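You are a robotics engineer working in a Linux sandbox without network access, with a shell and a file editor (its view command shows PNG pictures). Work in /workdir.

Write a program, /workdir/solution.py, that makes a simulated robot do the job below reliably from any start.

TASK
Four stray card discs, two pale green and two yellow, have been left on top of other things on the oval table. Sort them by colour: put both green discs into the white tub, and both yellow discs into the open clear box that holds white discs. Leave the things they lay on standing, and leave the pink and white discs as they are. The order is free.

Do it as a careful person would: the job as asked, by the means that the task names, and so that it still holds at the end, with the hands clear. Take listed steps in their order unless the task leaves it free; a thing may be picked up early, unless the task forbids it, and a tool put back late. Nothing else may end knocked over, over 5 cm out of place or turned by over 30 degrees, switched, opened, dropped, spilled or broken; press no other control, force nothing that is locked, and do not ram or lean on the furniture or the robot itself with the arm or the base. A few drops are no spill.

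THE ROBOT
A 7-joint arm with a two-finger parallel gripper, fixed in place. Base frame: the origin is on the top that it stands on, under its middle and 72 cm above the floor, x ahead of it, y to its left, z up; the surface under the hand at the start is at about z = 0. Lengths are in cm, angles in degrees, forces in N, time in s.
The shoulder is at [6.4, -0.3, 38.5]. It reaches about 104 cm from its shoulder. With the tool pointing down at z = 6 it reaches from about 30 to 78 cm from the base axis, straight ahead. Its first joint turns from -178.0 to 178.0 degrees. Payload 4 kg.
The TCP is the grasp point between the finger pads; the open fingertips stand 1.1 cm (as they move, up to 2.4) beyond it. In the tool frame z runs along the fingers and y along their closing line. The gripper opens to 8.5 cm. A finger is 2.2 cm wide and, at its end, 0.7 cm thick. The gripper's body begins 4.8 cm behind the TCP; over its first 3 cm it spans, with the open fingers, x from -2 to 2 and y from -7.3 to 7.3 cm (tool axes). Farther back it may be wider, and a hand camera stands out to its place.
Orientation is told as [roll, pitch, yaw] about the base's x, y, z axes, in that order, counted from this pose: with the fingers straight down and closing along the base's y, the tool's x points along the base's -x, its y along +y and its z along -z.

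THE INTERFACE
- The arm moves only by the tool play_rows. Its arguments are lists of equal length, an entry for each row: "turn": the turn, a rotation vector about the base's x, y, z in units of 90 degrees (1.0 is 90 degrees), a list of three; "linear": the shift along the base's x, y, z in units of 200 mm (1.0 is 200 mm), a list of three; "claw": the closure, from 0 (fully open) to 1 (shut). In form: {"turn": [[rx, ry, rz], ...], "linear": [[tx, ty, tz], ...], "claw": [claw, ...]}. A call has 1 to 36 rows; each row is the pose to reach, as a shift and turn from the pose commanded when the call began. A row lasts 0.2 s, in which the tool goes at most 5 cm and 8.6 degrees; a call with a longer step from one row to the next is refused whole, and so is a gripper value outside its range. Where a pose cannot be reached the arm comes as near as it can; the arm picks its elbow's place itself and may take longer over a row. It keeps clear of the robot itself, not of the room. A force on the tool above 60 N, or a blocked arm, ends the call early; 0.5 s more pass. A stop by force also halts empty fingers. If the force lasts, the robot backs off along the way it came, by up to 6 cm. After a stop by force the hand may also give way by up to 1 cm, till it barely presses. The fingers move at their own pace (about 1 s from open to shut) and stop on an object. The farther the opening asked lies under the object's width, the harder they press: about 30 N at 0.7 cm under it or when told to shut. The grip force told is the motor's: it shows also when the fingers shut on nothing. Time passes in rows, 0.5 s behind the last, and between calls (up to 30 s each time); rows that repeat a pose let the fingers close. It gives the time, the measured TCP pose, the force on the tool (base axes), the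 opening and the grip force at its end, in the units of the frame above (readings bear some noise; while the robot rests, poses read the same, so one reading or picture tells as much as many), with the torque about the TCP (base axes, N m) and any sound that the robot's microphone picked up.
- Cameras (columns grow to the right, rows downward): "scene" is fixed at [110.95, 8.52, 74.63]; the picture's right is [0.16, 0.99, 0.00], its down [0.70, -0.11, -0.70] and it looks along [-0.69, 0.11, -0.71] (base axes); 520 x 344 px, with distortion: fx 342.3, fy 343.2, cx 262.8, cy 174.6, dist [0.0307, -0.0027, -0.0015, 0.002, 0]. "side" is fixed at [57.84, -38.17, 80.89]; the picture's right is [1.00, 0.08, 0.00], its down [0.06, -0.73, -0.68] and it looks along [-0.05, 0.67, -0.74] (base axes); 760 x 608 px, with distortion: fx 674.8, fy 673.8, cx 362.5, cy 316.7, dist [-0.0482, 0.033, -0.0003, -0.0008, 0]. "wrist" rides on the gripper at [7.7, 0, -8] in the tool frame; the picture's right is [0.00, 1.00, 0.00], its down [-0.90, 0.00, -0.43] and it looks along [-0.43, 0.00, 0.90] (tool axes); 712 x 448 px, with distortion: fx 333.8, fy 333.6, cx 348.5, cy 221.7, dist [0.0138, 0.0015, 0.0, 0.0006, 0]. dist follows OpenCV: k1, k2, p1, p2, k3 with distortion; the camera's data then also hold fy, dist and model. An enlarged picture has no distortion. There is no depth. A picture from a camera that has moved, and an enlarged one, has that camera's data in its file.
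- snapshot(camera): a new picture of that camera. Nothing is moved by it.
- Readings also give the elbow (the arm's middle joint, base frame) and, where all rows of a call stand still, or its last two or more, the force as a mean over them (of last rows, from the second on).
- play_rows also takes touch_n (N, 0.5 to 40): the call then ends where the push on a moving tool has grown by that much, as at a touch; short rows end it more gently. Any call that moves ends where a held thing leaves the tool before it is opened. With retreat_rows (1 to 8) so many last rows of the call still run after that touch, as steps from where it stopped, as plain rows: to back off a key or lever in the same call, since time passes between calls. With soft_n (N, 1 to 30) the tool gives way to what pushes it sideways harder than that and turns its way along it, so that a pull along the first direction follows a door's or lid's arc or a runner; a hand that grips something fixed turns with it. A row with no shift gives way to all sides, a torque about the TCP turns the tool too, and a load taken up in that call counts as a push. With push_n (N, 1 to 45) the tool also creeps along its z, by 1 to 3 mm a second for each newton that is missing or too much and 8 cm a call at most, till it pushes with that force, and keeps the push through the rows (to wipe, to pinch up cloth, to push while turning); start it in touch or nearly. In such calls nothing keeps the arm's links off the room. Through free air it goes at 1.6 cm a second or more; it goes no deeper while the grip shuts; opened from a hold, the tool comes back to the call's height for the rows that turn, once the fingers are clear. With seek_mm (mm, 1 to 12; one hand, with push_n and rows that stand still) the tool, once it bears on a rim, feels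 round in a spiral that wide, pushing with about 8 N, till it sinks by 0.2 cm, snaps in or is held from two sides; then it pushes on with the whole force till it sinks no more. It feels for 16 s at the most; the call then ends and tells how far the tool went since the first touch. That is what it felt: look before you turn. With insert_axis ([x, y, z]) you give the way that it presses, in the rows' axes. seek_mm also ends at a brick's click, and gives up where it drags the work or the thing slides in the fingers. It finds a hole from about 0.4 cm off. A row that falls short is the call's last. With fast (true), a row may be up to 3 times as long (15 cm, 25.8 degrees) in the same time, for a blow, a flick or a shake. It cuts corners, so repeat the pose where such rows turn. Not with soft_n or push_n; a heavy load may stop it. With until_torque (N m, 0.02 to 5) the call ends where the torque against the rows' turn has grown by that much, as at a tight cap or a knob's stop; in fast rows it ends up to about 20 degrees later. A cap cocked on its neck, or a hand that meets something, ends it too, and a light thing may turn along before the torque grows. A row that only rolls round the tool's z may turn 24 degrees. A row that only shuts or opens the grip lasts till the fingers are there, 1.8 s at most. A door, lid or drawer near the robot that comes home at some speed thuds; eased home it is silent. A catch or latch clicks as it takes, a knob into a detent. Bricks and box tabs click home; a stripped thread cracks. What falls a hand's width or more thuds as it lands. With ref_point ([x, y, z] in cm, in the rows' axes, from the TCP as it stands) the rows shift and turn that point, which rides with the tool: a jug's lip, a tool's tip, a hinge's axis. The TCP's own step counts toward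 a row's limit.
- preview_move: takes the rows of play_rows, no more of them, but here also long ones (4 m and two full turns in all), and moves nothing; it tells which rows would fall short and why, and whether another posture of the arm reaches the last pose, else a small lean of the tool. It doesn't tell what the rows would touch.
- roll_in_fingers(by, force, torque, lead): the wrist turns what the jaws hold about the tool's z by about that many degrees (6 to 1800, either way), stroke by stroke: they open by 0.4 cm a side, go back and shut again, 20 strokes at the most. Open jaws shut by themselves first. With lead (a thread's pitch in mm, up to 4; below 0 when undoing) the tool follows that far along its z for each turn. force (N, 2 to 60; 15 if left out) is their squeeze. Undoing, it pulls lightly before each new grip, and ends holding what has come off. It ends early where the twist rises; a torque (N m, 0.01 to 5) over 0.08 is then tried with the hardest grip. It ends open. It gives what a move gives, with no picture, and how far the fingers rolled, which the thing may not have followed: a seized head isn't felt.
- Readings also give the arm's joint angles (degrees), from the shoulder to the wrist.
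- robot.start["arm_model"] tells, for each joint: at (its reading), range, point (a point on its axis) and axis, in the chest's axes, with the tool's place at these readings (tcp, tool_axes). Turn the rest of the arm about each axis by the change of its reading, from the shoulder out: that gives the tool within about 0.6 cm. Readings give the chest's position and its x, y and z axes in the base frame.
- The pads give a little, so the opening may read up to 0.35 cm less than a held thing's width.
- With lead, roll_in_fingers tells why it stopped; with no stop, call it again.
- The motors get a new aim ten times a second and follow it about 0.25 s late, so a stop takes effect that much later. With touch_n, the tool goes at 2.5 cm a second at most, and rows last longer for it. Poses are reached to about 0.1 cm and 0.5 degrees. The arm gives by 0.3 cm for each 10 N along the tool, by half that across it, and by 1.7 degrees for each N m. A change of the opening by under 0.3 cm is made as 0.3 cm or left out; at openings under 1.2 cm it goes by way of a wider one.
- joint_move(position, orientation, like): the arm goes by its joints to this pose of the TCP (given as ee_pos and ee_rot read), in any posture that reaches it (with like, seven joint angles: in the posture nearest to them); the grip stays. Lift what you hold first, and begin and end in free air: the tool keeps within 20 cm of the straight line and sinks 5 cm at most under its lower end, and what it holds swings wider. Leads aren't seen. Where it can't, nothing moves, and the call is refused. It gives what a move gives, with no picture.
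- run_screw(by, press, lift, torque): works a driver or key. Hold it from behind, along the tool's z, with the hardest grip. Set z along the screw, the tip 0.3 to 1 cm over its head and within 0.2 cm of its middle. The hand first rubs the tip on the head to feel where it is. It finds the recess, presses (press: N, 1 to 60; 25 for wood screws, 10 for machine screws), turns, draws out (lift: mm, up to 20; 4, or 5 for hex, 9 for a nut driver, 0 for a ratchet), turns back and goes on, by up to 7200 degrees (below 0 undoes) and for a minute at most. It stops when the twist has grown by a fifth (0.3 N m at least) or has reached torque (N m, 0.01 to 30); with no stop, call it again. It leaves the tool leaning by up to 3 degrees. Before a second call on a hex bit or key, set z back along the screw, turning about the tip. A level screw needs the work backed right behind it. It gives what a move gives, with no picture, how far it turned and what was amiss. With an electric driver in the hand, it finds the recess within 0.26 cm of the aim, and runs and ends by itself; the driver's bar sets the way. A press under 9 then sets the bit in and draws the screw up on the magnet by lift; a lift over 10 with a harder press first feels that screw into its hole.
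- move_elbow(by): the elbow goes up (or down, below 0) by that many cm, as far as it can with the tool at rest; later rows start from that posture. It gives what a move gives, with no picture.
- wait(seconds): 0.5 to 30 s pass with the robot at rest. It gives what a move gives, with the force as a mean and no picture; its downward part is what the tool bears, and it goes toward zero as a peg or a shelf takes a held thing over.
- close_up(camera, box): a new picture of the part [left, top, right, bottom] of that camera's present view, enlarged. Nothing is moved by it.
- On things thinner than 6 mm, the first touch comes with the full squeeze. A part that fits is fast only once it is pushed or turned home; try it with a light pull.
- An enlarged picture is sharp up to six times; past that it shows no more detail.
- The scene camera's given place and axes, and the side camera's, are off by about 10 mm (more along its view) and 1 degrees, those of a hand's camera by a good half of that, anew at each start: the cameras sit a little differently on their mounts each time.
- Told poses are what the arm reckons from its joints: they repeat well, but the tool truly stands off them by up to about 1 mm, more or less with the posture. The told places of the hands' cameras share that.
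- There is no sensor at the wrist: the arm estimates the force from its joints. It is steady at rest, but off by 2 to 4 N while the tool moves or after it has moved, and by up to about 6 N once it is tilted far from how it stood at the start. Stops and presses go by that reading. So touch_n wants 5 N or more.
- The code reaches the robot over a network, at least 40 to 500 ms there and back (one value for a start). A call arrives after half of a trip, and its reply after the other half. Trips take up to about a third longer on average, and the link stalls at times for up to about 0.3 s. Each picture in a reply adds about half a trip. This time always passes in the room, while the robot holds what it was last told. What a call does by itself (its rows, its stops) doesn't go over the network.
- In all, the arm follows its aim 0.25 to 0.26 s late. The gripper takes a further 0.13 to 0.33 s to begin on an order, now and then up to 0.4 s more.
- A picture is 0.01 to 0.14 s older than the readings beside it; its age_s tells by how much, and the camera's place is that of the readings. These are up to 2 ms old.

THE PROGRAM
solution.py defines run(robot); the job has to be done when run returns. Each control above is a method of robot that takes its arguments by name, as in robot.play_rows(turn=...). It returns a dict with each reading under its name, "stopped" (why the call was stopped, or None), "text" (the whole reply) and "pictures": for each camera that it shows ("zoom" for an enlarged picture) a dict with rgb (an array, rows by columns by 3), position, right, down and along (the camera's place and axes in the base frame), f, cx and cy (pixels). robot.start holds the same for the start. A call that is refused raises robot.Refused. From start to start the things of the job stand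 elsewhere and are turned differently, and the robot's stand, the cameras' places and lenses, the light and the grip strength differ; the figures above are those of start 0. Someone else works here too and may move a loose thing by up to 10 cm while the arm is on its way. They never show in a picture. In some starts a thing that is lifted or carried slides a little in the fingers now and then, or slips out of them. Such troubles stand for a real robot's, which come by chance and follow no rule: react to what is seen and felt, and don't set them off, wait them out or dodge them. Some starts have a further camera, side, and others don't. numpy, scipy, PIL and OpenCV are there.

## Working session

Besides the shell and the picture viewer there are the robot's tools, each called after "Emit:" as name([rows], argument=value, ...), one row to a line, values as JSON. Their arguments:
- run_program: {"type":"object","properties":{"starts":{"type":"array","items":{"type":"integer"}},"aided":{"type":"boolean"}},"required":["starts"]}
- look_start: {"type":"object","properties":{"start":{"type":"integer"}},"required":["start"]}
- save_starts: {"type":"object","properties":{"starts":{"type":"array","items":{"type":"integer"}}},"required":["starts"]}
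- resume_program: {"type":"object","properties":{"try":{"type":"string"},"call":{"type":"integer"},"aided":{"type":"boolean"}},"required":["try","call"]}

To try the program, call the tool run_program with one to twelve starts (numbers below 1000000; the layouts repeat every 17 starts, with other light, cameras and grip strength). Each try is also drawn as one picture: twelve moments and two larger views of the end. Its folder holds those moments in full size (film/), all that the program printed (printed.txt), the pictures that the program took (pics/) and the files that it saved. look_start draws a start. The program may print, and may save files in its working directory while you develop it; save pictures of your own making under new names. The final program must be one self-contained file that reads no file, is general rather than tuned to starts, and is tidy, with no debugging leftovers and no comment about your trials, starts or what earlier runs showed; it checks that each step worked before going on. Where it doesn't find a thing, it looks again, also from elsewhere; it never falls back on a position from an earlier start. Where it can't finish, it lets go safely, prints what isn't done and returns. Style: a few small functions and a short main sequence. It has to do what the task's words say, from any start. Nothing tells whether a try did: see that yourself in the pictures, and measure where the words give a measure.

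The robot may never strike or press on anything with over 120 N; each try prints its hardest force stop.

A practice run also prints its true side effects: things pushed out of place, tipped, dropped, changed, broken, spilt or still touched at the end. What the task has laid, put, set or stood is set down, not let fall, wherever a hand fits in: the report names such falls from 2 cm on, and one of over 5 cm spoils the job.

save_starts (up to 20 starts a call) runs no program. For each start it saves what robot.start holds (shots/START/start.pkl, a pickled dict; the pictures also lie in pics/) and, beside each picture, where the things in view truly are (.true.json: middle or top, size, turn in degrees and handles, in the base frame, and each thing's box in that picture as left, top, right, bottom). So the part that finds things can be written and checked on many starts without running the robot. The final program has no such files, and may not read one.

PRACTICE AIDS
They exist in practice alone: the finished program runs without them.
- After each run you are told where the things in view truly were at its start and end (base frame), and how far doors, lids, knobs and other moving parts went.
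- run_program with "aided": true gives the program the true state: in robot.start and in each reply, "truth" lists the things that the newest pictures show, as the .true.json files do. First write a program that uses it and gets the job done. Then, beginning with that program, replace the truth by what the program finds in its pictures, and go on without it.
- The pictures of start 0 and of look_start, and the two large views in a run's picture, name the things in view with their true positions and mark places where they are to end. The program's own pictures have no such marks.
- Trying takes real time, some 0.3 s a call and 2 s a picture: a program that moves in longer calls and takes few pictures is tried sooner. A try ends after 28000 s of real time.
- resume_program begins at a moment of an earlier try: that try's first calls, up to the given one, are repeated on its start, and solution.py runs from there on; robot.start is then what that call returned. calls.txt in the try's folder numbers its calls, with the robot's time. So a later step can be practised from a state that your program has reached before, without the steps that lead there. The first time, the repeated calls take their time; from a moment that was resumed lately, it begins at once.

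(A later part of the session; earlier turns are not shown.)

View /workdir/m1.png

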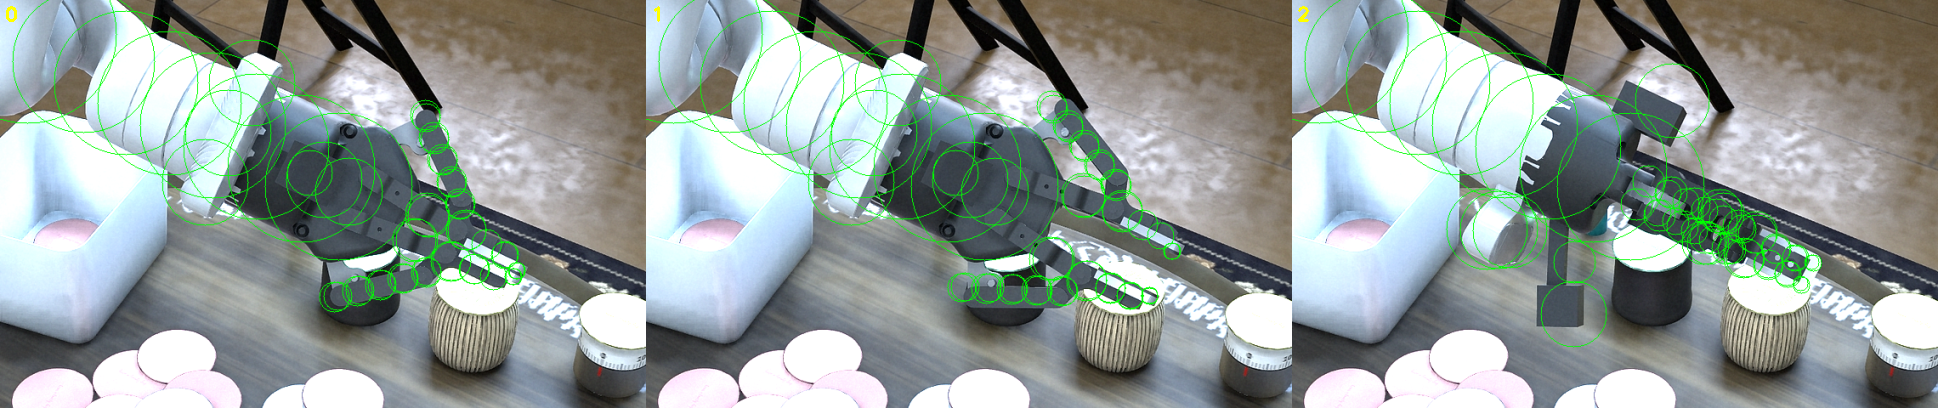

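```bash
cd /workdir; mkdir -p src; cat > src/a_motion.py <<'E'
"""Sort the stray card discs: green ones into the white tub, yellow ones into the clear box.

A disc is pinched by its faces where it overhangs the thing it lies on, stood on its edge in its
bin and then let down flat along a finger. Lengths are in cm, angles in degrees.
"""
import itertools

import cv2
import numpy as np
from scipy import ndimage
from scipy.optimize import least_squares, minimize
from scipy.spatial.transform import Rotation

RADIUS, THICK = 3.5, 0.14       # of a disc
TIP = 2.4                       # the nearly shut fingertips stand this far beyond the TCP
OPEN = 2.6                      # finger opening for taking and leaving a disc
DIP = 11                        # the fingers point this far below the level when they take a disc
BITE, DRAW = 0.55, 0.8          # depth of the first pinch; how far it draws the disc out
UP = np.array([0.0, 0.0, 1.0])
DOWN = np.diag([-1.0, 1.0, -1.0])


class Trouble(Exception):
    """A step did not work."""


# ---------------------------------------------------------------- the arm

def turn(axis, angle):
    return Rotation.from_rotvec(np.radians(angle) * np.asarray(axis, float)).as_matrix()


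def level(heading):
    return np.array([np.cos(np.radians(heading)), np.sin(np.radians(heading)), 0.0])


def tool_axes(heading, dip, roll):
    """Fingers toward heading, dip below the level; at roll 90 or 270 one lies above the other."""
    return turn(UP, heading) @ turn([0, 1, 0], dip - 90) @ DOWN @ turn(UP, roll)


def pose_of(reading):
    axes = Rotation.from_euler("xyz", reading["ee_rot"], degrees=True).as_matrix() @ DOWN
    return np.array(reading["ee_pos"], float), axes


def between(a, b, step, angle=7.0):
    """Poses from a (left out) to b, at most step and angle apart."""
    spin = Rotation.from_matrix(b[1] @ a[1].T).as_rotvec()
    n = int(np.ceil(max(np.linalg.norm(b[0] - a[0]) / step, np.degrees(np.linalg.norm(spin)) / angle, 1)))
    return [(a[0] + (b[0] - a[0]) * t, Rotation.from_rotvec(spin * t).as_matrix() @ a[1])
            for t in np.arange(1, n + 1) / n]


class Arm:
    def __init__(self, robot):
        self.robot, self.reading = robot, robot.start
        self.pose, self.gap = pose_of(robot.start), robot.start["finger_gap"]
        model = robot.start["arm_model"]
        chest, origin = np.array(robot.start["chest axes"]), np.array(robot.start["chest position"])
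        self.zero, self.limits = np.array(model["at"]), np.array(model["range"]).T
        self.pivots, self.axes = model["point"] @ chest + origin, model["axis"] @ chest
        self.home = model["tcp"] @ chest + origin, (model["tool_axes"] @ chest).T

    @property
    def joints(self):
        return np.array(self.reading["joint angles"], float)

    def bearing(self, point):
        return np.degrees(np.arctan2(*(point - self.pivots[0])[1::-1]))

    def forward(self, joints):
        """The tool's pose, and a point on each joint's axis with that axis."""
        spin, shift, pivots, axes = np.eye(3), np.zeros(3), [], []
        turns = Rotation.from_rotvec(self.axes * np.radians(joints - self.zero)[:, None]).as_matrix()
        for own, pivot, axis in zip(turns, self.pivots, self.axes):
            pivots.append(spin @ pivot + shift)
            axes.append(spin @ axis)
            shift, spin = shift + spin @ (pivot - own @ pivot), spin @ own
        return (spin @ self.home[0] + shift, spin @ self.home[1]), np.array(pivots), np.array(axes)

    def inverse(self, pose, joints):
        """Joint angles near the given ones that reach the pose well inside their limits, or None."""
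        low, high = self.limits[0] + 4, self.limits[1] - 4
        for _ in range(50):
            (place, axes), pivots, spins = self.forward(joints)
            error = np.r_[pose[0] - place, 30 * Rotation.from_matrix(pose[1] @ axes.T).as_rotvec()]
            if np.linalg.norm(error) < 0.05:
                return joints
            error *= min(1, 15 / np.linalg.norm(error))
            jacobian = np.vstack([np.cross(spins, place - pivots).T, 30 * spins.T])
            for _ in range(2):
                step = np.degrees(jacobian.T @ np.linalg.solve(jacobian @ jacobian.T + np.eye(6), error))
                jacobian = jacobian * ((joints + step > low) & (joints + step < high))
            joints = np.clip(joints + step, low, high)
        return None

    def posture(self, pose):
        """Elbow-up joint angles for the pose, or None."""
        bearing = self.bearing(pose[0] - 31 * pose[1][:, 2])
        seeds = [np.array([bearing, 60, 0, 100, twist, bend, 0.0])
                 for twist, bend in ((0, -60), (0, 50), (60, -60), (-60, -60))]
        for seed in seeds:
            axes = self.forward(seed)[0][1]
            seed[6] = -np.degrees(Rotation.from_matrix(axes.T @ pose[1]).as_rotvec()[2])
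            joints = self.inverse(pose, np.clip(seed, *self.limits))
            if joints is not None and abs(joints[2]) < 60:
                return joints
        return None

    def glide(self, *poses, step=3.0, gap=None, rest=1, **options):
        """Move in straight lines through the poses."""
        self.gap = self.gap if gap is None else gap
        rows = [self.pose]
        for pose in poses:
            rows += between(rows[-1], pose, step)
        rows = rows[1:] + rows[-1:] * rest
        for first in range(0, len(rows), 36):
            part, (place, axes) = rows[first:first + 36], self.pose
            self.reading = self.robot.play_rows(
                turn=[(Rotation.from_matrix(a @ axes.T).as_rotvec() / (np.pi / 2)).tolist() for _, a in part],
                linear=[((p - place) / 20).tolist() for p, _ in part],
                claw=[float(np.clip(1 - self.gap / 8.5, 0, 1))] * len(part), **options)
            self.arrive(part[-1])

    def grip(self, gap):
        self.glide(gap=gap, rest=4)

    def swing(self, pose, joints):
        """Move by the joints."""
        angles = Rotation.from_matrix(pose[1] @ DOWN).as_euler("xyz", degrees=True)
        try:
            self.reading = self.robot.joint_move(position=pose[0].tolist(), orientation=angles.tolist(),
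                                                 like=joints.tolist())
        except self.robot.Refused as refusal:
            raise Trouble(f"the arm refused a move ({refusal})")
        self.arrive(pose)

    def arrive(self, pose):
        reached = pose_of(self.reading)
        debug("  t%.1f" % self.reading["time"], reached[0], reached[0] - pose[0], self.reading["contact_force"], self.reading["finger_gap"], self.joints.round(), self.reading["stopped"] or "")  #DEV
        if self.reading["stopped"] or np.linalg.norm(reached[0] - pose[0]) > 1:
            self.pose = reached
            raise Trouble(f"the arm stopped short ({self.reading['stopped']})")
        self.pose = pose

    def holds(self):
        """Whether the shut fingers have a card between them."""
        return self.gap == 0 and 0.05 < self.reading["finger_gap"] < 0.5


E
cat > src/b_plan.py <<'E'
# ---------------------------------------------------------------- keeping clear

def hand_balls(gap):
    """Spheres (x, y, z, radius) in the tool frame that enclose the hand and wrist."""
    half = gap / 2
    finger = [(0.7, half + 0.2, 2.0, 0.5), (0.5, half + 0.7, 1.0, 0.8), (0.5, half + 0.8, -0.2, 0.9),
              (0.8, half + 1.0, -1.6, 1.2), (1.0, half + 0.8, -4.0, 1.3)]
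    knuckle = (5.8 + 0.25 * half, -6.7 - 0.6 * half)
    finger += [(0.7, y, z, 0.85) for y, z in np.linspace((half + 2.3, -2.6), knuckle, 5)]
    balls = [(sx * x, sy * y, z, r) for x, y, z, r in finger for sx in (-1, 1) for sy in (-1, 1)]
    balls += [(0, 0, z, 4.4) for z in (-9.5, -12, -15, -18, -21, -24, -27)] + [(0, 0, -31, 5.5)]
    balls += [(8.3, 0, -9.7, 2.0), (5.5, 0, -10.8, 1.3), (-5.5, 0, -9.8, 2.1)]
    balls += [(5.8, y, -15.5, 2.4) for y in (-3, 0, 3)]
    return np.array(balls)


HAND = hand_balls(OPEN)


def balls_at(pose, balls=HAND):
    return np.c_[balls[:, :3] @ pose[1].T + pose[0], balls[:, 3]]


class Bin:
    """An open container with a rounded oblong rim; its x axis runs along its length."""

    def __init__(self, name, length, width, height, corner, taper, filled):
        self.name, self.half = name, np.array([length, width]) / 2
        self.height, self.corner, self.taper, self.filled = height, corner, taper, filled
        self.rim, self.axes = None, None

    def wall_distance(self, points):
        """Distance to the wall, and how far outside it (below 0: inside) the points lie."""
        local = (points - self.rim) @ self.axes
        over = np.abs(local[:, :2]) - self.half + self.corner
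        outside = np.linalg.norm(np.maximum(over, 0), axis=1) + np.minimum(over.max(axis=1), 0) - self.corner
        outside = outside + 0.2 - self.taper * np.minimum(local[:, 2], 0)
        return np.hypot(outside, np.maximum(local[:, 2], 0)) - 0.2, outside

    def on_floor(self, x, y):
        """A point on top of what lies in the bin."""
        return self.rim + self.axes @ [x, y, self.filled - self.height]


def clearance(scene, balls):
    """The least distance of the spheres from the bins, the discs' supports and the robot's stand."""
    points, radii = balls[:, :3], balls[:, 3]
    gaps = [np.linalg.norm(np.maximum(np.abs(points - [0, 0, 0]) - [17, 30, 12], 0), axis=1)]
    gaps += [b.wall_distance(points)[0] for b in scene.bins.values() if b.rim is not None]
    for top in scene.supports:
        beside = np.linalg.norm(points[:, :2] - top[:2], axis=1) - 4.0
        gaps.append(np.hypot(np.maximum(beside, 0), np.maximum(points[:, 2] - top[2], 0)))
    return float(np.min(np.array(gaps) - radii))


def arm_balls(arm, joints):
    pose, pivots, _ = arm.forward(joints)
    forearm = np.c_[np.linspace(pivots[3], pivots[5], 7), np.full(7, 5.5)]
    return np.vstack([balls_at(pose), forearm])


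def follow(arm, poses, joints):
    """The joint angles at the end of straight moves through the poses, or None."""
    for a, b in zip(poses, poses[1:]):
        for pose in between(a, b, 6, 20):
            joints = arm.inverse(pose, joints)
            if joints is None:
                return None
    return joints


def travel(arm, scene, pose, joints):
    """Swing through free air to a pose, by way of a high one if the direct way is tight."""
    def room(start, end):
        steps = [arm_balls(arm, q) for q in np.linspace(start, end, 16)[1:-1]]
        return min(min(clearance(scene, b), np.min(b[:, 2] - b[:, 3]) - 3) for b in steps)

    debug("travel room", room(arm.joints, joints))  #DEV
    if room(arm.joints, joints) < 3:
        middle = (arm.joints + joints) / 2
        middle[1] -= 25
        arm.swing(arm.forward(middle)[0], middle)
    arm.swing(pose, joints)


# ---------------------------------------------------------------- taking a disc

def pinch_pose(centre, heading, roll, bite, under):
    """The lower fingertip lies bite inside the disc's near edge and under below its face."""
    axes = tool_axes(heading, DIP, roll)
    upper = axes[:, 1] * np.sign(axes[2, 1])
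    tip = centre - level(heading) * (RADIUS - bite) - UP * (THICK + under)
    return tip - axes[:, 2] * TIP + upper * OPEN / 2, axes


def way_in(centre, heading, roll):
    """Poses from free air to just in front of a disc."""
    return [(centre - level(heading) * 5 + UP * 17, tool_axes(heading, 40, roll)),
            pinch_pose(centre, heading, roll, -2.5, -5), pinch_pose(centre, heading, roll, -1.5, 0.5)]


def plan_pinch(arm, scene, centre):
    """The heading and roll with most room round the hand, and the joint angles to begin with."""
    others = scene.without(centre)
    options = []
    for swerve, roll in itertools.product(range(-50, 51, 10), (90, 270)):
        heading = arm.bearing(centre) + swerve
        poses = way_in(centre, heading, roll) + [pinch_pose(centre, heading, roll, BITE, 0.3)]
        room = min(clearance(others, balls_at(p)) for a, b in zip(poses, poses[1:]) for p in between(a, b, 3))
        options.append((min(room, 2.5) - abs(swerve - 5) / 40, room, heading, roll, poses))
    for _, room, heading, roll, poses in sorted(options, key=lambda o: -o[0]):
        joints = arm.posture(poses[0]) if room > 0.3 else None
        end = None if joints is None else follow(arm, poses, joints)
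        if end is not None and clearance(others, arm_balls(arm, end)) > 0.3:
            debug("pinch plan", heading, roll, room, joints, end)  #DEV
            return heading, roll, joints
    raise Trouble("there is no room to reach the disc")


def take(arm, scene, disc):
    """Pinch the disc's overhang, draw it out a little, grip it deeper and lift it."""
    heading, roll, joints = plan_pinch(arm, scene, disc.centre)
    arm.grip(OPEN)
    travel(arm, scene, way_in(disc.centre, heading, roll)[0], joints)
    for stage in (1, 2):
        arm.glide(way_in(disc.centre, heading, roll)[stage], step=2)
        scene.measure(disc)
    centre, ahead = disc.centre, level(heading)
    arm.glide(pinch_pose(centre, heading, roll, BITE, 0.3), step=0.4)
    peek(arm, "in", centre)  #DEV
    arm.grip(0)
    if arm.holds():
        arm.glide((arm.pose[0] - ahead * DRAW, arm.pose[1]), step=0.3)
        arm.grip(OPEN)
        arm.glide(pinch_pose(centre, heading, roll, BITE - DRAW, 0.45),
                  pinch_pose(centre, heading, roll, BITE - 0.05, 0.42), step=0.3)
        peek(arm, "in2", centre)  #DEV
        arm.grip(0)
    peek(arm, "shut", centre)  #DEV
    arm.glide((arm.pose[0] + UP * 2, arm.pose[1]), step=0.7, rest=0)
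    arm.glide(*way_in(centre, heading, roll)[1::-1], step=2)
    peek(arm, "up", centre)  #DEV
    if not arm.holds():
        raise Trouble("the fingers hold no disc")


# ---------------------------------------------------------------- laying it down

REACH = TIP + 2 * RADIUS - BITE - DRAW      # from the TCP to the far edge of a held disc


def lay_poses(foot, heading, roll, dip, last_dip, height):
    """Over the bin; the disc standing on foot; the lower fingertip at height, behind the leaning disc."""
    axes, last_axes = tool_axes(heading, dip, roll), tool_axes(heading, last_dip, roll)
    stand = foot + UP * 0.3 - axes[:, 2] * REACH
    tip = foot - level(heading) * (np.sqrt(4 * RADIUS ** 2 - height ** 2) + 0.6) + UP * height
    upper = np.cross(last_axes[:, 2], np.cross(UP, level(heading)))
    return [(stand + UP * (25 - stand[2]), axes), (stand, axes),
            (tip - last_axes[:, 2] * TIP + upper * OPEN / 2, last_axes)]


def plan_laying(arm, scene, bin_):
    """Poses that let the disc down as low as the bin's walls allow, and the joint angles to begin with."""
    ring = np.linspace(0, 2 * np.pi, 12, endpoint=False)
    card = np.c_[RADIUS * np.sin(ring), 0 * ring, REACH - RADIUS + RADIUS * np.cos(ring), 0 * ring]
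    yaw = np.degrees(np.arctan2(bin_.axes[1, 0], bin_.axes[0, 0]))
    options = []
    for skew, roll, (dip, last_dip), ahead, aside in itertools.product(
            (-30, -15, 0, 15, 30, 150, 165, 180, 195, 210), (90, 270), ((50, 55), (62, 70), (74, 80), (76, 90)),
            (3.5, 4.5, 5.5, 6.5), (-1.5, 0, 1.5)):
        foot = bin_.on_floor(*(level(skew) * ahead + level(skew + 90) * aside)[:2])
        for height in (2, 3, 4, 5):
            poses = lay_poses(foot, yaw + skew, roll, dip, last_dip, height)
            balls = np.vstack([balls_at(poses[1], card), balls_at(poses[1]), balls_at(poses[2])])
            room = np.min(bin_.wall_distance(balls[:, :3])[0] - balls[:, 3])
            options.append((min(room, 1.1) - 0.15 * height - dip / 400, room, poses, (skew, roll, dip, ahead, aside, height)))
    for _, room, poses, info in sorted(options, key=lambda o: -o[0])[:400]:
        way = poses + [(poses[2][0] + UP * (24 - poses[2][0][2]), poses[2][1])]
        room = min(room, *(clearance(scene, balls_at(p)) for a, b in zip(way, way[1:]) for p in between(a, b, 1.5)))
        joints = arm.posture(poses[0]) if room > 0.5 else None
        if joints is not None and follow(arm, way, joints) is not None:
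            debug("lay plan", info, room, joints)  #DEV
            return way, joints
    raise Trouble(f"there is no room to reach into the {bin_.name}")


def lay(arm, scene, bin_):
    """Stand the held disc on its edge in the bin, then let it down along the lower finger."""
    scene.refind(bin_)
    (over, stand, low, out), joints = plan_laying(arm, scene, bin_)
    travel(arm, scene, over, joints)
    peek(arm, "over", over[0])  #DEV
    arm.glide((stand[0] + UP * 2, stand[1]), step=2, rest=0)
    arm.glide(stand, step=0.5)
    peek(arm, "stand", over[0])  #DEV
    arm.grip(OPEN)
    peek(arm, "open", over[0])  #DEV
    arm.glide(low, step=0.6)
    peek(arm, "low", over[0])  #DEV
    arm.glide(out, step=2)
    peek(arm, "out", over[0])  #DEV


E
cat > src/c_aided.py <<'E'
np.set_printoptions(precision=2, suppress=True, linewidth=170)
LOG = []
def debug(*a): LOG.append(" ".join(str(x) for x in a))
def peek(arm, name, near):
    r = arm.robot.snapshot(camera="wrist")
    L = [(t["centre"], t.get("tilt")) for t in r["truth"] if t["name"] == "card disc" and np.linalg.norm((np.array(t["centre"]) - near)[:2]) < 9 and t["centre"][2] > 0.45]
    debug("PEEK", name, L)
class Disc:
    def __init__(s, colour, centre): s.colour, s.centre = colour, np.array(centre, float)
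class Scene:
    def __init__(s, arm):
        s.arm = arm
        s.bins = {"green": Bin("white tub", 18.7, 15.6, 11.6, 2.0, 0.11, 0.6), "yellow": Bin("clear box", 15.9, 10.4, 6.0, 1.5, 0.12, 1.1)}
        T = arm.robot.start["truth"]
        ds = sorted({tuple(t["centre"]) for t in T if t["name"] == "card disc" and t["centre"][2] > 4})
        ds.sort(key=lambda c: -c[1])
        s.discs = [Disc(c, np.array(d) + [0, 0, 0.06]) for c, d in zip(["green"] * 2 + ["yellow"] * 2, ds)]
        s.supports = [d.centre for d in s.discs]
        s.update(T)
    def update(s, T):
        for t in T:
            if t["name"] == "storage tub":
                b = s.bins["green"]; b.axes = turn(UP, t["yaw"] + 90)
            elif t["name"] == "purple-seal clip box":
                b = s.bins["yellow"]; b.axes = turn(UP, t["yaw"]) @ turn([0, 1, 0], -t["tilt"])
            else: continue
            rim = np.array(t["centre"]) + b.axes[:, 2] * b.height / 2
            if b.rim is not None and np.linalg.norm(rim - b.rim) > 0.3: print("MOVED", b.name, b.rim, rim, t, s.arm.reading["time"])
            b.rim = rim
    def without(s, c):
        import copy
        o = copy.copy(s); o.supports = [t for t in s.supports if np.linalg.norm((t - c)[:2]) > 3]; return o
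    def refind(s, b):
        s.update(s.arm.robot.snapshot(camera="scene")["truth"])
    def measure(s, d):
        T = s.arm.robot.snapshot(camera="wrist")["truth"]
        c = [np.array(t["centre"]) for t in T if t["name"] == "card disc" and t["centre"][2] > 4]
        c = min(c, key=lambda x: np.linalg.norm(x - d.centre)) + [0, 0, 0.06]
        if np.linalg.norm(c - d.centre) > 0.3: print("MOVED disc", d.centre, c)
        if np.linalg.norm(c - d.centre) > 2: raise Trouble("moved")
        d.centre = c
def view_pose(target, axes, dist):
    cam = np.array([7.7, 0, -8.0]); look = np.array([-0.3, 0, 0.954])
    return target - axes @ (cam + look * dist), axes
def run(robot):
    arm = Arm(robot); scene = Scene(arm)
    try:
        c = np.mean([d.centre for d in scene.discs], axis=0); az = arm.bearing(c)
        mid = c - level(az) * 14; mid[2] = 3
        for tgt, dip, roll, dist in ((mid, 85, 90, 55), (mid, 65, 180, 55), (mid, 85, 270, 55), (c, 50, 270, 30), (c, 50, 180, 32), (c, 50, 90, 30)):
            pose = view_pose(tgt, tool_axes(az, dip, roll), dist); q = arm.posture(pose)
            if q is None: print("no view", dip, roll); continue
            travel(arm, scene, pose, q); robot.snapshot(camera="wrist")
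        for d in scene.discs[::-1]:
            try:
                take(arm, scene, d); lay(arm, scene, scene.bins[d.colour])
            except Trouble as e:
                print("TROUBLE", e, arm.reading["time"]); debug("TROUBLE", e, arm.reading["text"])
                robot.snapshot(camera="scene")
                arm.glide((arm.pose[0] + UP * 8, arm.pose[1]))
    finally:
        open("log.txt", "w").write("\n".join(LOG))
E
cat src/a_motion.py src/b_plan.py src/c_aided.py > solution.py
cat > t3.py <<'E'
import pickle,json,time
exec(open('solution.py').read())
class Rb: pass
def debug(*a): print(*a)
for i in (0,1,2):
    rb=Rb(); rb.start=pickle.load(open(f'shots/{i}/start.pkl','rb'))
    rb.start['truth']=[t for c in('scene','wrist','side') for t in json.load(open(f'shots/{i}/pics/000_{c}.true.json'))['things']]
    arm=Arm(rb);sc=Scene(arm)
    t=time.time()
    for d in sc.discs: plan_pinch(arm,sc,d.centre)
    print(time.time()-t)
    for b in sc.bins.values(): plan_laying(arm,sc,b)
    print(time.time()-t)
E
python3 t3.py
```

```text
pinch plan 63.19995683803028 270 2.5465620474180684 [  7.24  42.79 -34.91 105.68  44.77  -7.37 -98.69] [ 18.64  76.99  -7.76 107.77  40.65 -77.43 -81.09]
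pinch plan 33.616841777178436 90 2.747743665393049 [ 33.61  35.14   0.32 123.29   0.65 -28.44  89.44] [  31.27   84.41   -2.19  119.69    1.7  -103.01   92.92]
pinch plan 24.237777939159702 90 4.821793518300697 [ 24.27  36.97   0.35 116.18   0.8  -23.15  89.24] [ 24.87  81.73   1.02 114.64  -0.31 -95.36  88.87]
pinch plan 27.23236083892703 90 2.088922689620607 [  2.1   46.07 -14.32  97.64  23.75 -11.69  84.26] [  7.19  81.19  -1.98  97.67  19.43 -77.27  91.48]
0.13444924354553223
lay plan (-30, 90, 76, 5.5, 1.5, 2) 1.1033657729402728 [72.04 35.1  15.72 90.59 -2.32 43.39 59.47]
lay plan (0, 90, 62, 4.5, 0, 2) 1.1344750475813252 [ 45.84  41.97  57.93 104.64 -33.28  30.51  74.15]
1.477999210357666
pinch plan 57.37501905394927 270 2.9341729784045456 [ 29.19  32.48 -13.97 119.73  21.72 -20.64 -94.12] [ 32.71  79.03  -3.18 120.98  23.05 -96.13 -79.21]
pinch plan 47.39807114728499 90 4.9412689658155085 [ 22.81  32.85  -6.73 131.94  21.58 -34.3   87.13] [-26.16 112.12 -47.14 124.64  40.38 -65.1  165.42]
pinch plan 26.817709305891125 90 5.236515480847216 [ 26.76  32.95   0.23 128.01   0.56 -30.96  89.59] [-19.55 108.82 -47.32 122.8   30.66 -87.88 158.62]
pinch plan 28.880982813993242 90 1.638358975885711 [  4.54  40.43 -10.56 111.44  22.65 -20.79  84.49] [  7.29  82.    -1.66 109.3   20.61 -88.96  95.6 ]
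0.13006806373596191
lay plan (-30, 90, 76, 5.5, 1.5, 2) 1.103365772940275 [85.96 32.83 24.61 96.79 -6.67 41.83 56.37]
lay plan (0, 90, 62, 4.5, 0, 2) 1.1344750475813272 [ 28.89  25.41  23.8  116.99  27.93  22.62  17.89]
1.4793205261230469
pinch plan 62.991634173511976 270 2.5383541911679455 [   7.18   37.27  -29.99  115.26   45.63  -14.83 -100.74] [ 16.59  77.9   -6.13 115.78  42.4  -84.74 -76.16]
pinch plan 42.67037655201547 90 4.8397872612462605 [ 18.17  33.29  -6.97 130.42  21.6  -33.23  86.83] [-29.57 111.2  -47.54 123.54  39.74 -65.09 164.06]
pinch plan 22.56587643264992 90 4.714408694843148 [ 22.55  33.97   0.29 124.88   0.6  -28.85  89.5 ] [  41.51   87.1    20.19  122.15  -12.84 -101.91   63.53]
pinch plan 25.32072250142116 90 1.8123408147098692 [  0.75  42.3  -11.75 106.68  23.05 -17.64  84.2 ] [  4.42  81.47  -1.67 105.34  19.97 -84.82  93.94]
0.1383061408996582
lay plan (-30, 90, 76, 5.5, 1.5, 2) 1.1033657729402728 [ 79.03  30.49  22.04 100.47  -5.42  39.14  60.89]
lay plan (0, 90, 62, 4.5, 0, 2) 1.1344750475813272 [ 43.61  37.16  57.18 112.35 -34.17  24.9   80.65]
1.5401160717010498
```

```bash
cd /workdir; python3 - <<'E'
import re
s=open('src/a_motion.py').read()
old=s[s.index('        bearing = self.bearing(pose[0] - 31'):s.index('    def glide')]
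new='''        wrist = pose[0] - 31 * pose[1][:, 2]
        dip = np.degrees(np.arcsin(np.clip(-pose[1][2, 2], -1, 1)))
        for twist in (0, 60, -60):
            seed = np.array([self.bearing(wrist), 65 - 0.7 * (wrist[2] - 20), 0, 105, twist, 1.6 * dip - 90, 0])
            axes = self.forward(seed)[0][1]
            seed[6] = -np.degrees(Rotation.from_matrix(axes.T @ pose[1]).as_rotvec()[2])
            joints = self.inverse(pose, np.clip(seed, *self.limits))
            if joints is not None and abs(joints[2]) < 50:
                return joints
        return None

'''
s=s.replace(old,new); open('src/a_motion.py','w').write(s)
s=open('src/b_plan.py').read()
s=s.replace('''            joints = arm.inverse(pose, joints)
            if joints is None:
                return None
''','''            before, joints = joints, arm.inverse(pose, joints)
            if joints is None or np.abs(joints - before).max() > 30 or joints[3] > arm.limits[1, 3] - 5:
                return None
''').replace("between(a, b, 6, 20)","between(a, b, 5, 10)").replace("(centre - level(heading) * 5 + UP * 17, tool","(centre + UP * 17, tool")
open('src/b_plan.py','w').write(s)
E
cat src/a_motion.py src/b_plan.py src/c_aided.py > solution.py; python3 t3.py
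```

```text
pinch plan 63.19995683803028 270 2.5465620474180684 [ 10.92  47.1  -36.71  96.98  26.    -1.75 -80.31] [  4.23  82.06 -26.88 107.27  44.91 -63.74 -65.38]
pinch plan 43.616841777178436 90 5.090346782250161 [ 17.    40.14 -15.37 112.33  13.8  -20.03  93.99] [ 13.98  84.41  -8.32 117.78  26.24 -94.94 107.42]
pinch plan 24.237777939159702 90 4.821793518300697 [ 23.92  40.62  -0.18 106.39   0.17 -17.01  90.02] [ 24.26  81.75   0.32 114.62   0.07 -95.36  89.69]
pinch plan 27.23236083892703 90 2.088922689620607 [  2.35  50.86 -17.84  86.86  13.85  -4.66  95.25] [ -1.13  82.66 -13.35  97.36  23.66 -73.18 102.25]
0.1335437297821045
lay plan (-30, 90, 76, 5.5, 1.5, 2) 1.1033657729402728 [66.52 34.73  6.93 90.34  5.34 43.5  53.25]
lay plan (0, 90, 62, 4.5, 0, 2) 1.1344750475813252 [ 29.83  33.46  30.24 104.03   8.02  26.32  37.62]
1.4206225872039795
pinch plan 57.37501905394927 270 2.9341729784045456 [ 29.22  36.8  -17.7  110.59  14.36 -14.69 -86.98] [ 27.28  79.82  -9.37 120.8   25.56 -93.18 -72.59]
pinch plan 57.39807114728499 90 6.253489150309264 [  3.9   40.47 -29.38 119.45  27.74 -20.33  97.72] [ -3.19  87.41 -15.65 120.48  50.64 -82.23 121.85]
pinch plan 36.81770930589113 90 5.466698941313863 [  9.62  37.76 -15.25 117.26  13.88 -22.65  93.93] [  6.55  85.38  -7.43 122.03  27.64 -99.69 109.38]
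pinch plan 28.880982813993242 90 1.638358975885711 [  3.13  44.79 -16.19 101.65  13.87 -13.75  94.26] [  0.15  83.01 -10.25 109.06  24.42 -85.32 104.46]
0.1320035457611084
lay plan (-30, 90, 76, 5.5, 1.5, 2) 1.103365772940275 [75.5  31.65  8.65 96.33  6.79 41.82 44.82]
lay plan (0, 90, 62, 4.5, 0, 2) 1.1344750475813272 [ 38.06  27.43  36.69 117.33  11.17  20.51  33.79]
1.441683053970337
pinch plan 62.991634173511976 270 2.5383541911679455 [  8.44  42.46 -35.7  107.04  27.06  -7.84 -82.27] [  3.15  81.82 -22.44 115.34  46.16 -71.85 -62.63]
pinch plan 52.67037655201547 90 6.538134991579037 [ -0.56  41.08 -29.62 117.89  27.72 -19.3   97.63] [ -7.46  87.02 -16.19 119.36  50.   -81.22 120.92]
pinch plan 32.565876432649915 90 5.932316803648951 [  5.66  38.97 -15.46 113.99  13.89 -20.55  93.82] [  2.72  84.33  -8.04 119.61  26.61 -96.56 108.03]
pinch plan 25.32072250142116 90 1.8123408147098692 [ -0.14  46.83 -16.72  96.58  13.89 -10.61  94.47] [ -3.18  82.62 -11.23 105.08  23.93 -81.04 103.47]
0.13627076148986816
lay plan (-30, 90, 76, 5.5, 1.5, 2) 1.1033657729402728 [ 69.45  29.64   7.92 100.12   6.42  39.13  50.45]
lay plan (0, 90, 62, 4.5, 0, 2) 1.1344750475813272 [ 27.79  29.56  31.57 111.76   8.82  21.14  40.8 ]
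1.4747767448425293
```

Emit:
run_program(starts=[1], aided=true)

```text
start 1: the program ran to its end; ended at 203 s after 132 calls; force stops 0; side effects: none; picture: runs/007_start1/film.png
truly, at the start (base frame, cm): card disc middle [72.1, 22.6, 6.3], turned -45.0 degrees; purple-seal clip box middle [53.2, -1.3, 3.4], turned -39.0 degrees; card disc middle [61.2, 27.9, 7.1], turned -45.0 degrees; card disc middle [52.7, 35.7, 6.7], turned -45.0 degrees; storage tub middle [26.3, 44.6, 5.8], turned -32.0 degrees; card disc middle [49.9, 47.7, 9.8], turned -45.0 degrees; card disc middle [25.8, 41.4, 0.4], turned 134.0 degrees; card disc middle [24.4, 28.2, 0.1], turned -118.0 degrees; card disc middle [31.3, 29.4, 0.1], turned -43.0 degrees; card disc middle [35.4, 31.3, 0.2], turned -109.0 degrees; glue stick cap middle [49.9, 47.7, 8.3], turned -45.0 degrees; card disc middle [29.8, 23.8, 0.3], turned 13.0 degrees; card disc middle [26.6, 49.5, 0.4], turned 140.0 degrees; card disc middle [24.0, 22.5, 0.3], turned 55.0 degrees; card disc middle [34.2, 23.6, 0.6], turned -29.0 degrees; card disc middle [36.8, 25.5, 0.2], turned 115.0 degrees
truly, at the end (base frame, cm): card disc middle [54.0, -2.0, 1.2], turned -112.0 degrees; purple-seal clip box middle [53.2, -1.3, 3.4], turned -39.0 degrees; card disc middle [54.3, -1.9, 1.4], turned -122.0 degrees; card disc middle [28.1, 47.0, 0.5], turned -70.0 degrees; storage tub middle [26.3, 44.6, 5.8], turned -32.0 degrees; card disc middle [27.9, 47.3, 0.7], turned 126.0 degrees; card disc middle [26.7, 49.6, 0.4], turned 140.0 degrees; card disc middle [25.8, 41.4, 0.4], turned 134.0 degrees; glue stick cap middle [49.8, 47.7, 8.3], turned -45.0 degrees; card disc middle [24.4, 28.2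, 0.1], turned -118.0 degrees; card disc middle [31.3, 29.4, 0.1], turned -43.0 degrees; card disc middle [35.4, 31.3, 0.2], turned -109.0 degrees; glue stick middle [49.8, 47.7, 4.5], turned -45.0 degrees; card disc middle [29.8, 23.8, 0.3], turned 13.0 degrees; card disc middle [24.0, 22.5, 0.3], turned 55.0 degrees; card disc middle [36.8, 25.5, 0.2], turned 115.0 degrees
truly, parts that move: dial turns from 0 (shut) to 355 (open) degrees: 0 at the start, 0 to 0 on the way, 0 at the end; purple lid one-dot clip turns from 90 (shut) to 0 (open) degrees: -4 at the start, -4 to -4 on the way, -4 at the end; purple lid two-dot clip turns from 90 (shut) to 0 (open) degrees: -5 at the start, -5 to -5 on the way, -5 at the end; purple lid four-dot clip turns from 90 (shut) to 0 (open) degrees: 6 at the start, 6 to 6 on the way, 6 at the end; purple lid three-dot clip turns from 90 (shut) to 0 (open) degrees: 12 at the start, 12 to 12 on the way, 12 at the end
```

```bash
cd /workdir; ls runs/007_start1; grep -E 'PEEK|travel|TROUB' $(find runs/007_start1 -name log.txt) | cut -c1-200
```

```text
calls.txt
film
film.png
log.txt
pics
printed.txt
solution.py
travel room 25.264165450477947
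travel room 34.24950980914103
travel room 36.30644973127756
travel room 15.390312676050408
travel room 15.252816965960335
travel room 14.809929455415498
travel room 12.693611109866577
PEEK in [([72.1, 22.6, 6.3], 0)]
PEEK in2 [([71.6, 22.3, 6.3], 0)]
PEEK shut [([71.7, 22.4, 6.7], 11)]
PEEK up [([75.3, 24.3, 20.3], 41)]
travel room 11.631856276692941
PEEK over [([55.5, -3.2, 20.8], 63), ([55.3, -2.4, 1.1], 5), ([55.3, -2.5, 0.9], 5), ([55.4, -2.5, 0.7], 5)]
PEEK stand [([55.5, -3.3, 5.1], 63), ([55.3, -2.4, 1.1], 5), ([55.3, -2.5, 0.9], 5), ([55.3, -2.4, 0.8], 5), ([55.4, -2.5, 0.7], 5)]
PEEK open [([55.1, -2.9, 4.1], 57), ([55.3, -2.4, 1.0], 5), ([55.3, -2.5, 0.9], 5), ([55.3, -2.4, 0.8], 5), ([55.4, -2.5, 0.7], 5)]
PEEK low [([54.0, -2.0, 1.3], 5), ([55.3, -2.4, 1.1], 5), ([55.3, -2.5, 0.9], 5), ([55.4, -2.5, 0.7], 5)]
PEEK out [([54.0, -2.0, 1.3], 5), ([55.3, -2.4, 1.1], 5), ([55.3, -2.5, 0.9], 5), ([55.4, -2.5, 0.7], 5)]
travel room 11.757259108000547
PEEK in [([61.2, 28.0, 7.1], 0)]
PEEK in2 [([60.6, 27.6, 7.1], 1)]
PEEK shut [([60.7, 27.6, 7.5], 11)]
PEEK up [([64.0, 30.1, 21.1], 40)]
travel room 11.342230583447687
PEEK over [([54.0, -2.0, 1.3], 5), ([55.6, -3.2, 20.9], 62), ([55.3, -2.4, 1.1], 5), ([55.3, -2.5, 0.9], 5), ([55.4, -2.5, 0.7], 5)]
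PEEK stand [([54.0, -2.0, 1.3], 5), ([55.6, -3.2, 5.1], 62), ([55.3, -2.4, 1.1], 5), ([55.3, -2.5, 0.9], 5), ([55.4, -2.5, 0.7], 5)]
PEEK open [([54.0, -2.0, 1.2], 5), ([55.2, -2.9, 4.2], 56), ([55.3, -2.4, 1.0], 5), ([55.3, -2.5, 0.9], 5), ([55.4, -2.5, 0.7], 5)]
PEEK low [([54.0, -2.0, 1.2], 5), ([54.3, -1.9, 1.4], 5), ([55.3, -2.4, 1.1], 5), ([55.3, -2.5, 0.9], 5), ([55.4, -2.5, 0.7], 5)]
PEEK out [([54.0, -2.0, 1.2], 5), ([54.3, -1.9, 1.4], 5), ([55.3, -2.4, 1.1], 5), ([55.3, -2.5, 0.9], 5), ([55.4, -2.5, 0.7], 5)]
travel room 9.734001018665674
PEEK in [([52.7, 35.8, 6.7], 0)]
PEEK in2 [([52.3, 35.2, 6.7], 0)]
PEEK shut [([52.4, 35.3, 7.2], 9)]
PEEK up [([54.6, 38.7, 20.8], 40)]
travel room 6.494259352770191
PEEK over [([29.7, 48.1, 20.4], 76)]
PEEK stand [([29.7, 48.1, 4.2], 76)]
PEEK open [([29.3, 47.7, 3.6], 68)]
PEEK low [([28.0, 47.0, 0.5], 0)]
PEEK out [([28.0, 47.0, 0.5], 0)]
travel room 7.5655965855616
PEEK in [([49.9, 47.7, 9.8], 0)]
PEEK in2 [([49.9, 48.0, 9.8], 0)]
PEEK shut [([50.0, 48.0, 10.0], 11)]
PEEK up [([52.0, 51.3, 23.3], 40)]
travel room 8.080616426717325
PEEK over [([28.0, 47.0, 0.5], 0), ([30.0, 48.1, 19.6], 105)]
PEEK stand [([28.1, 47.0, 0.6], 4), ([30.0, 48.2, 3.9], 105), ([26.7, 49.6, 0.6], 4)]
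PEEK open [([28.1, 47.0, 0.5], 0), ([29.5, 47.9, 3.7], 116)]
PEEK low [([28.1, 47.0, 0.5], 0), ([27.9, 47.3, 0.7], 180)]
PEEK out [([28.1, 47.0, 0.5], 0), ([27.9, 47.3, 0.7], 180)]
```

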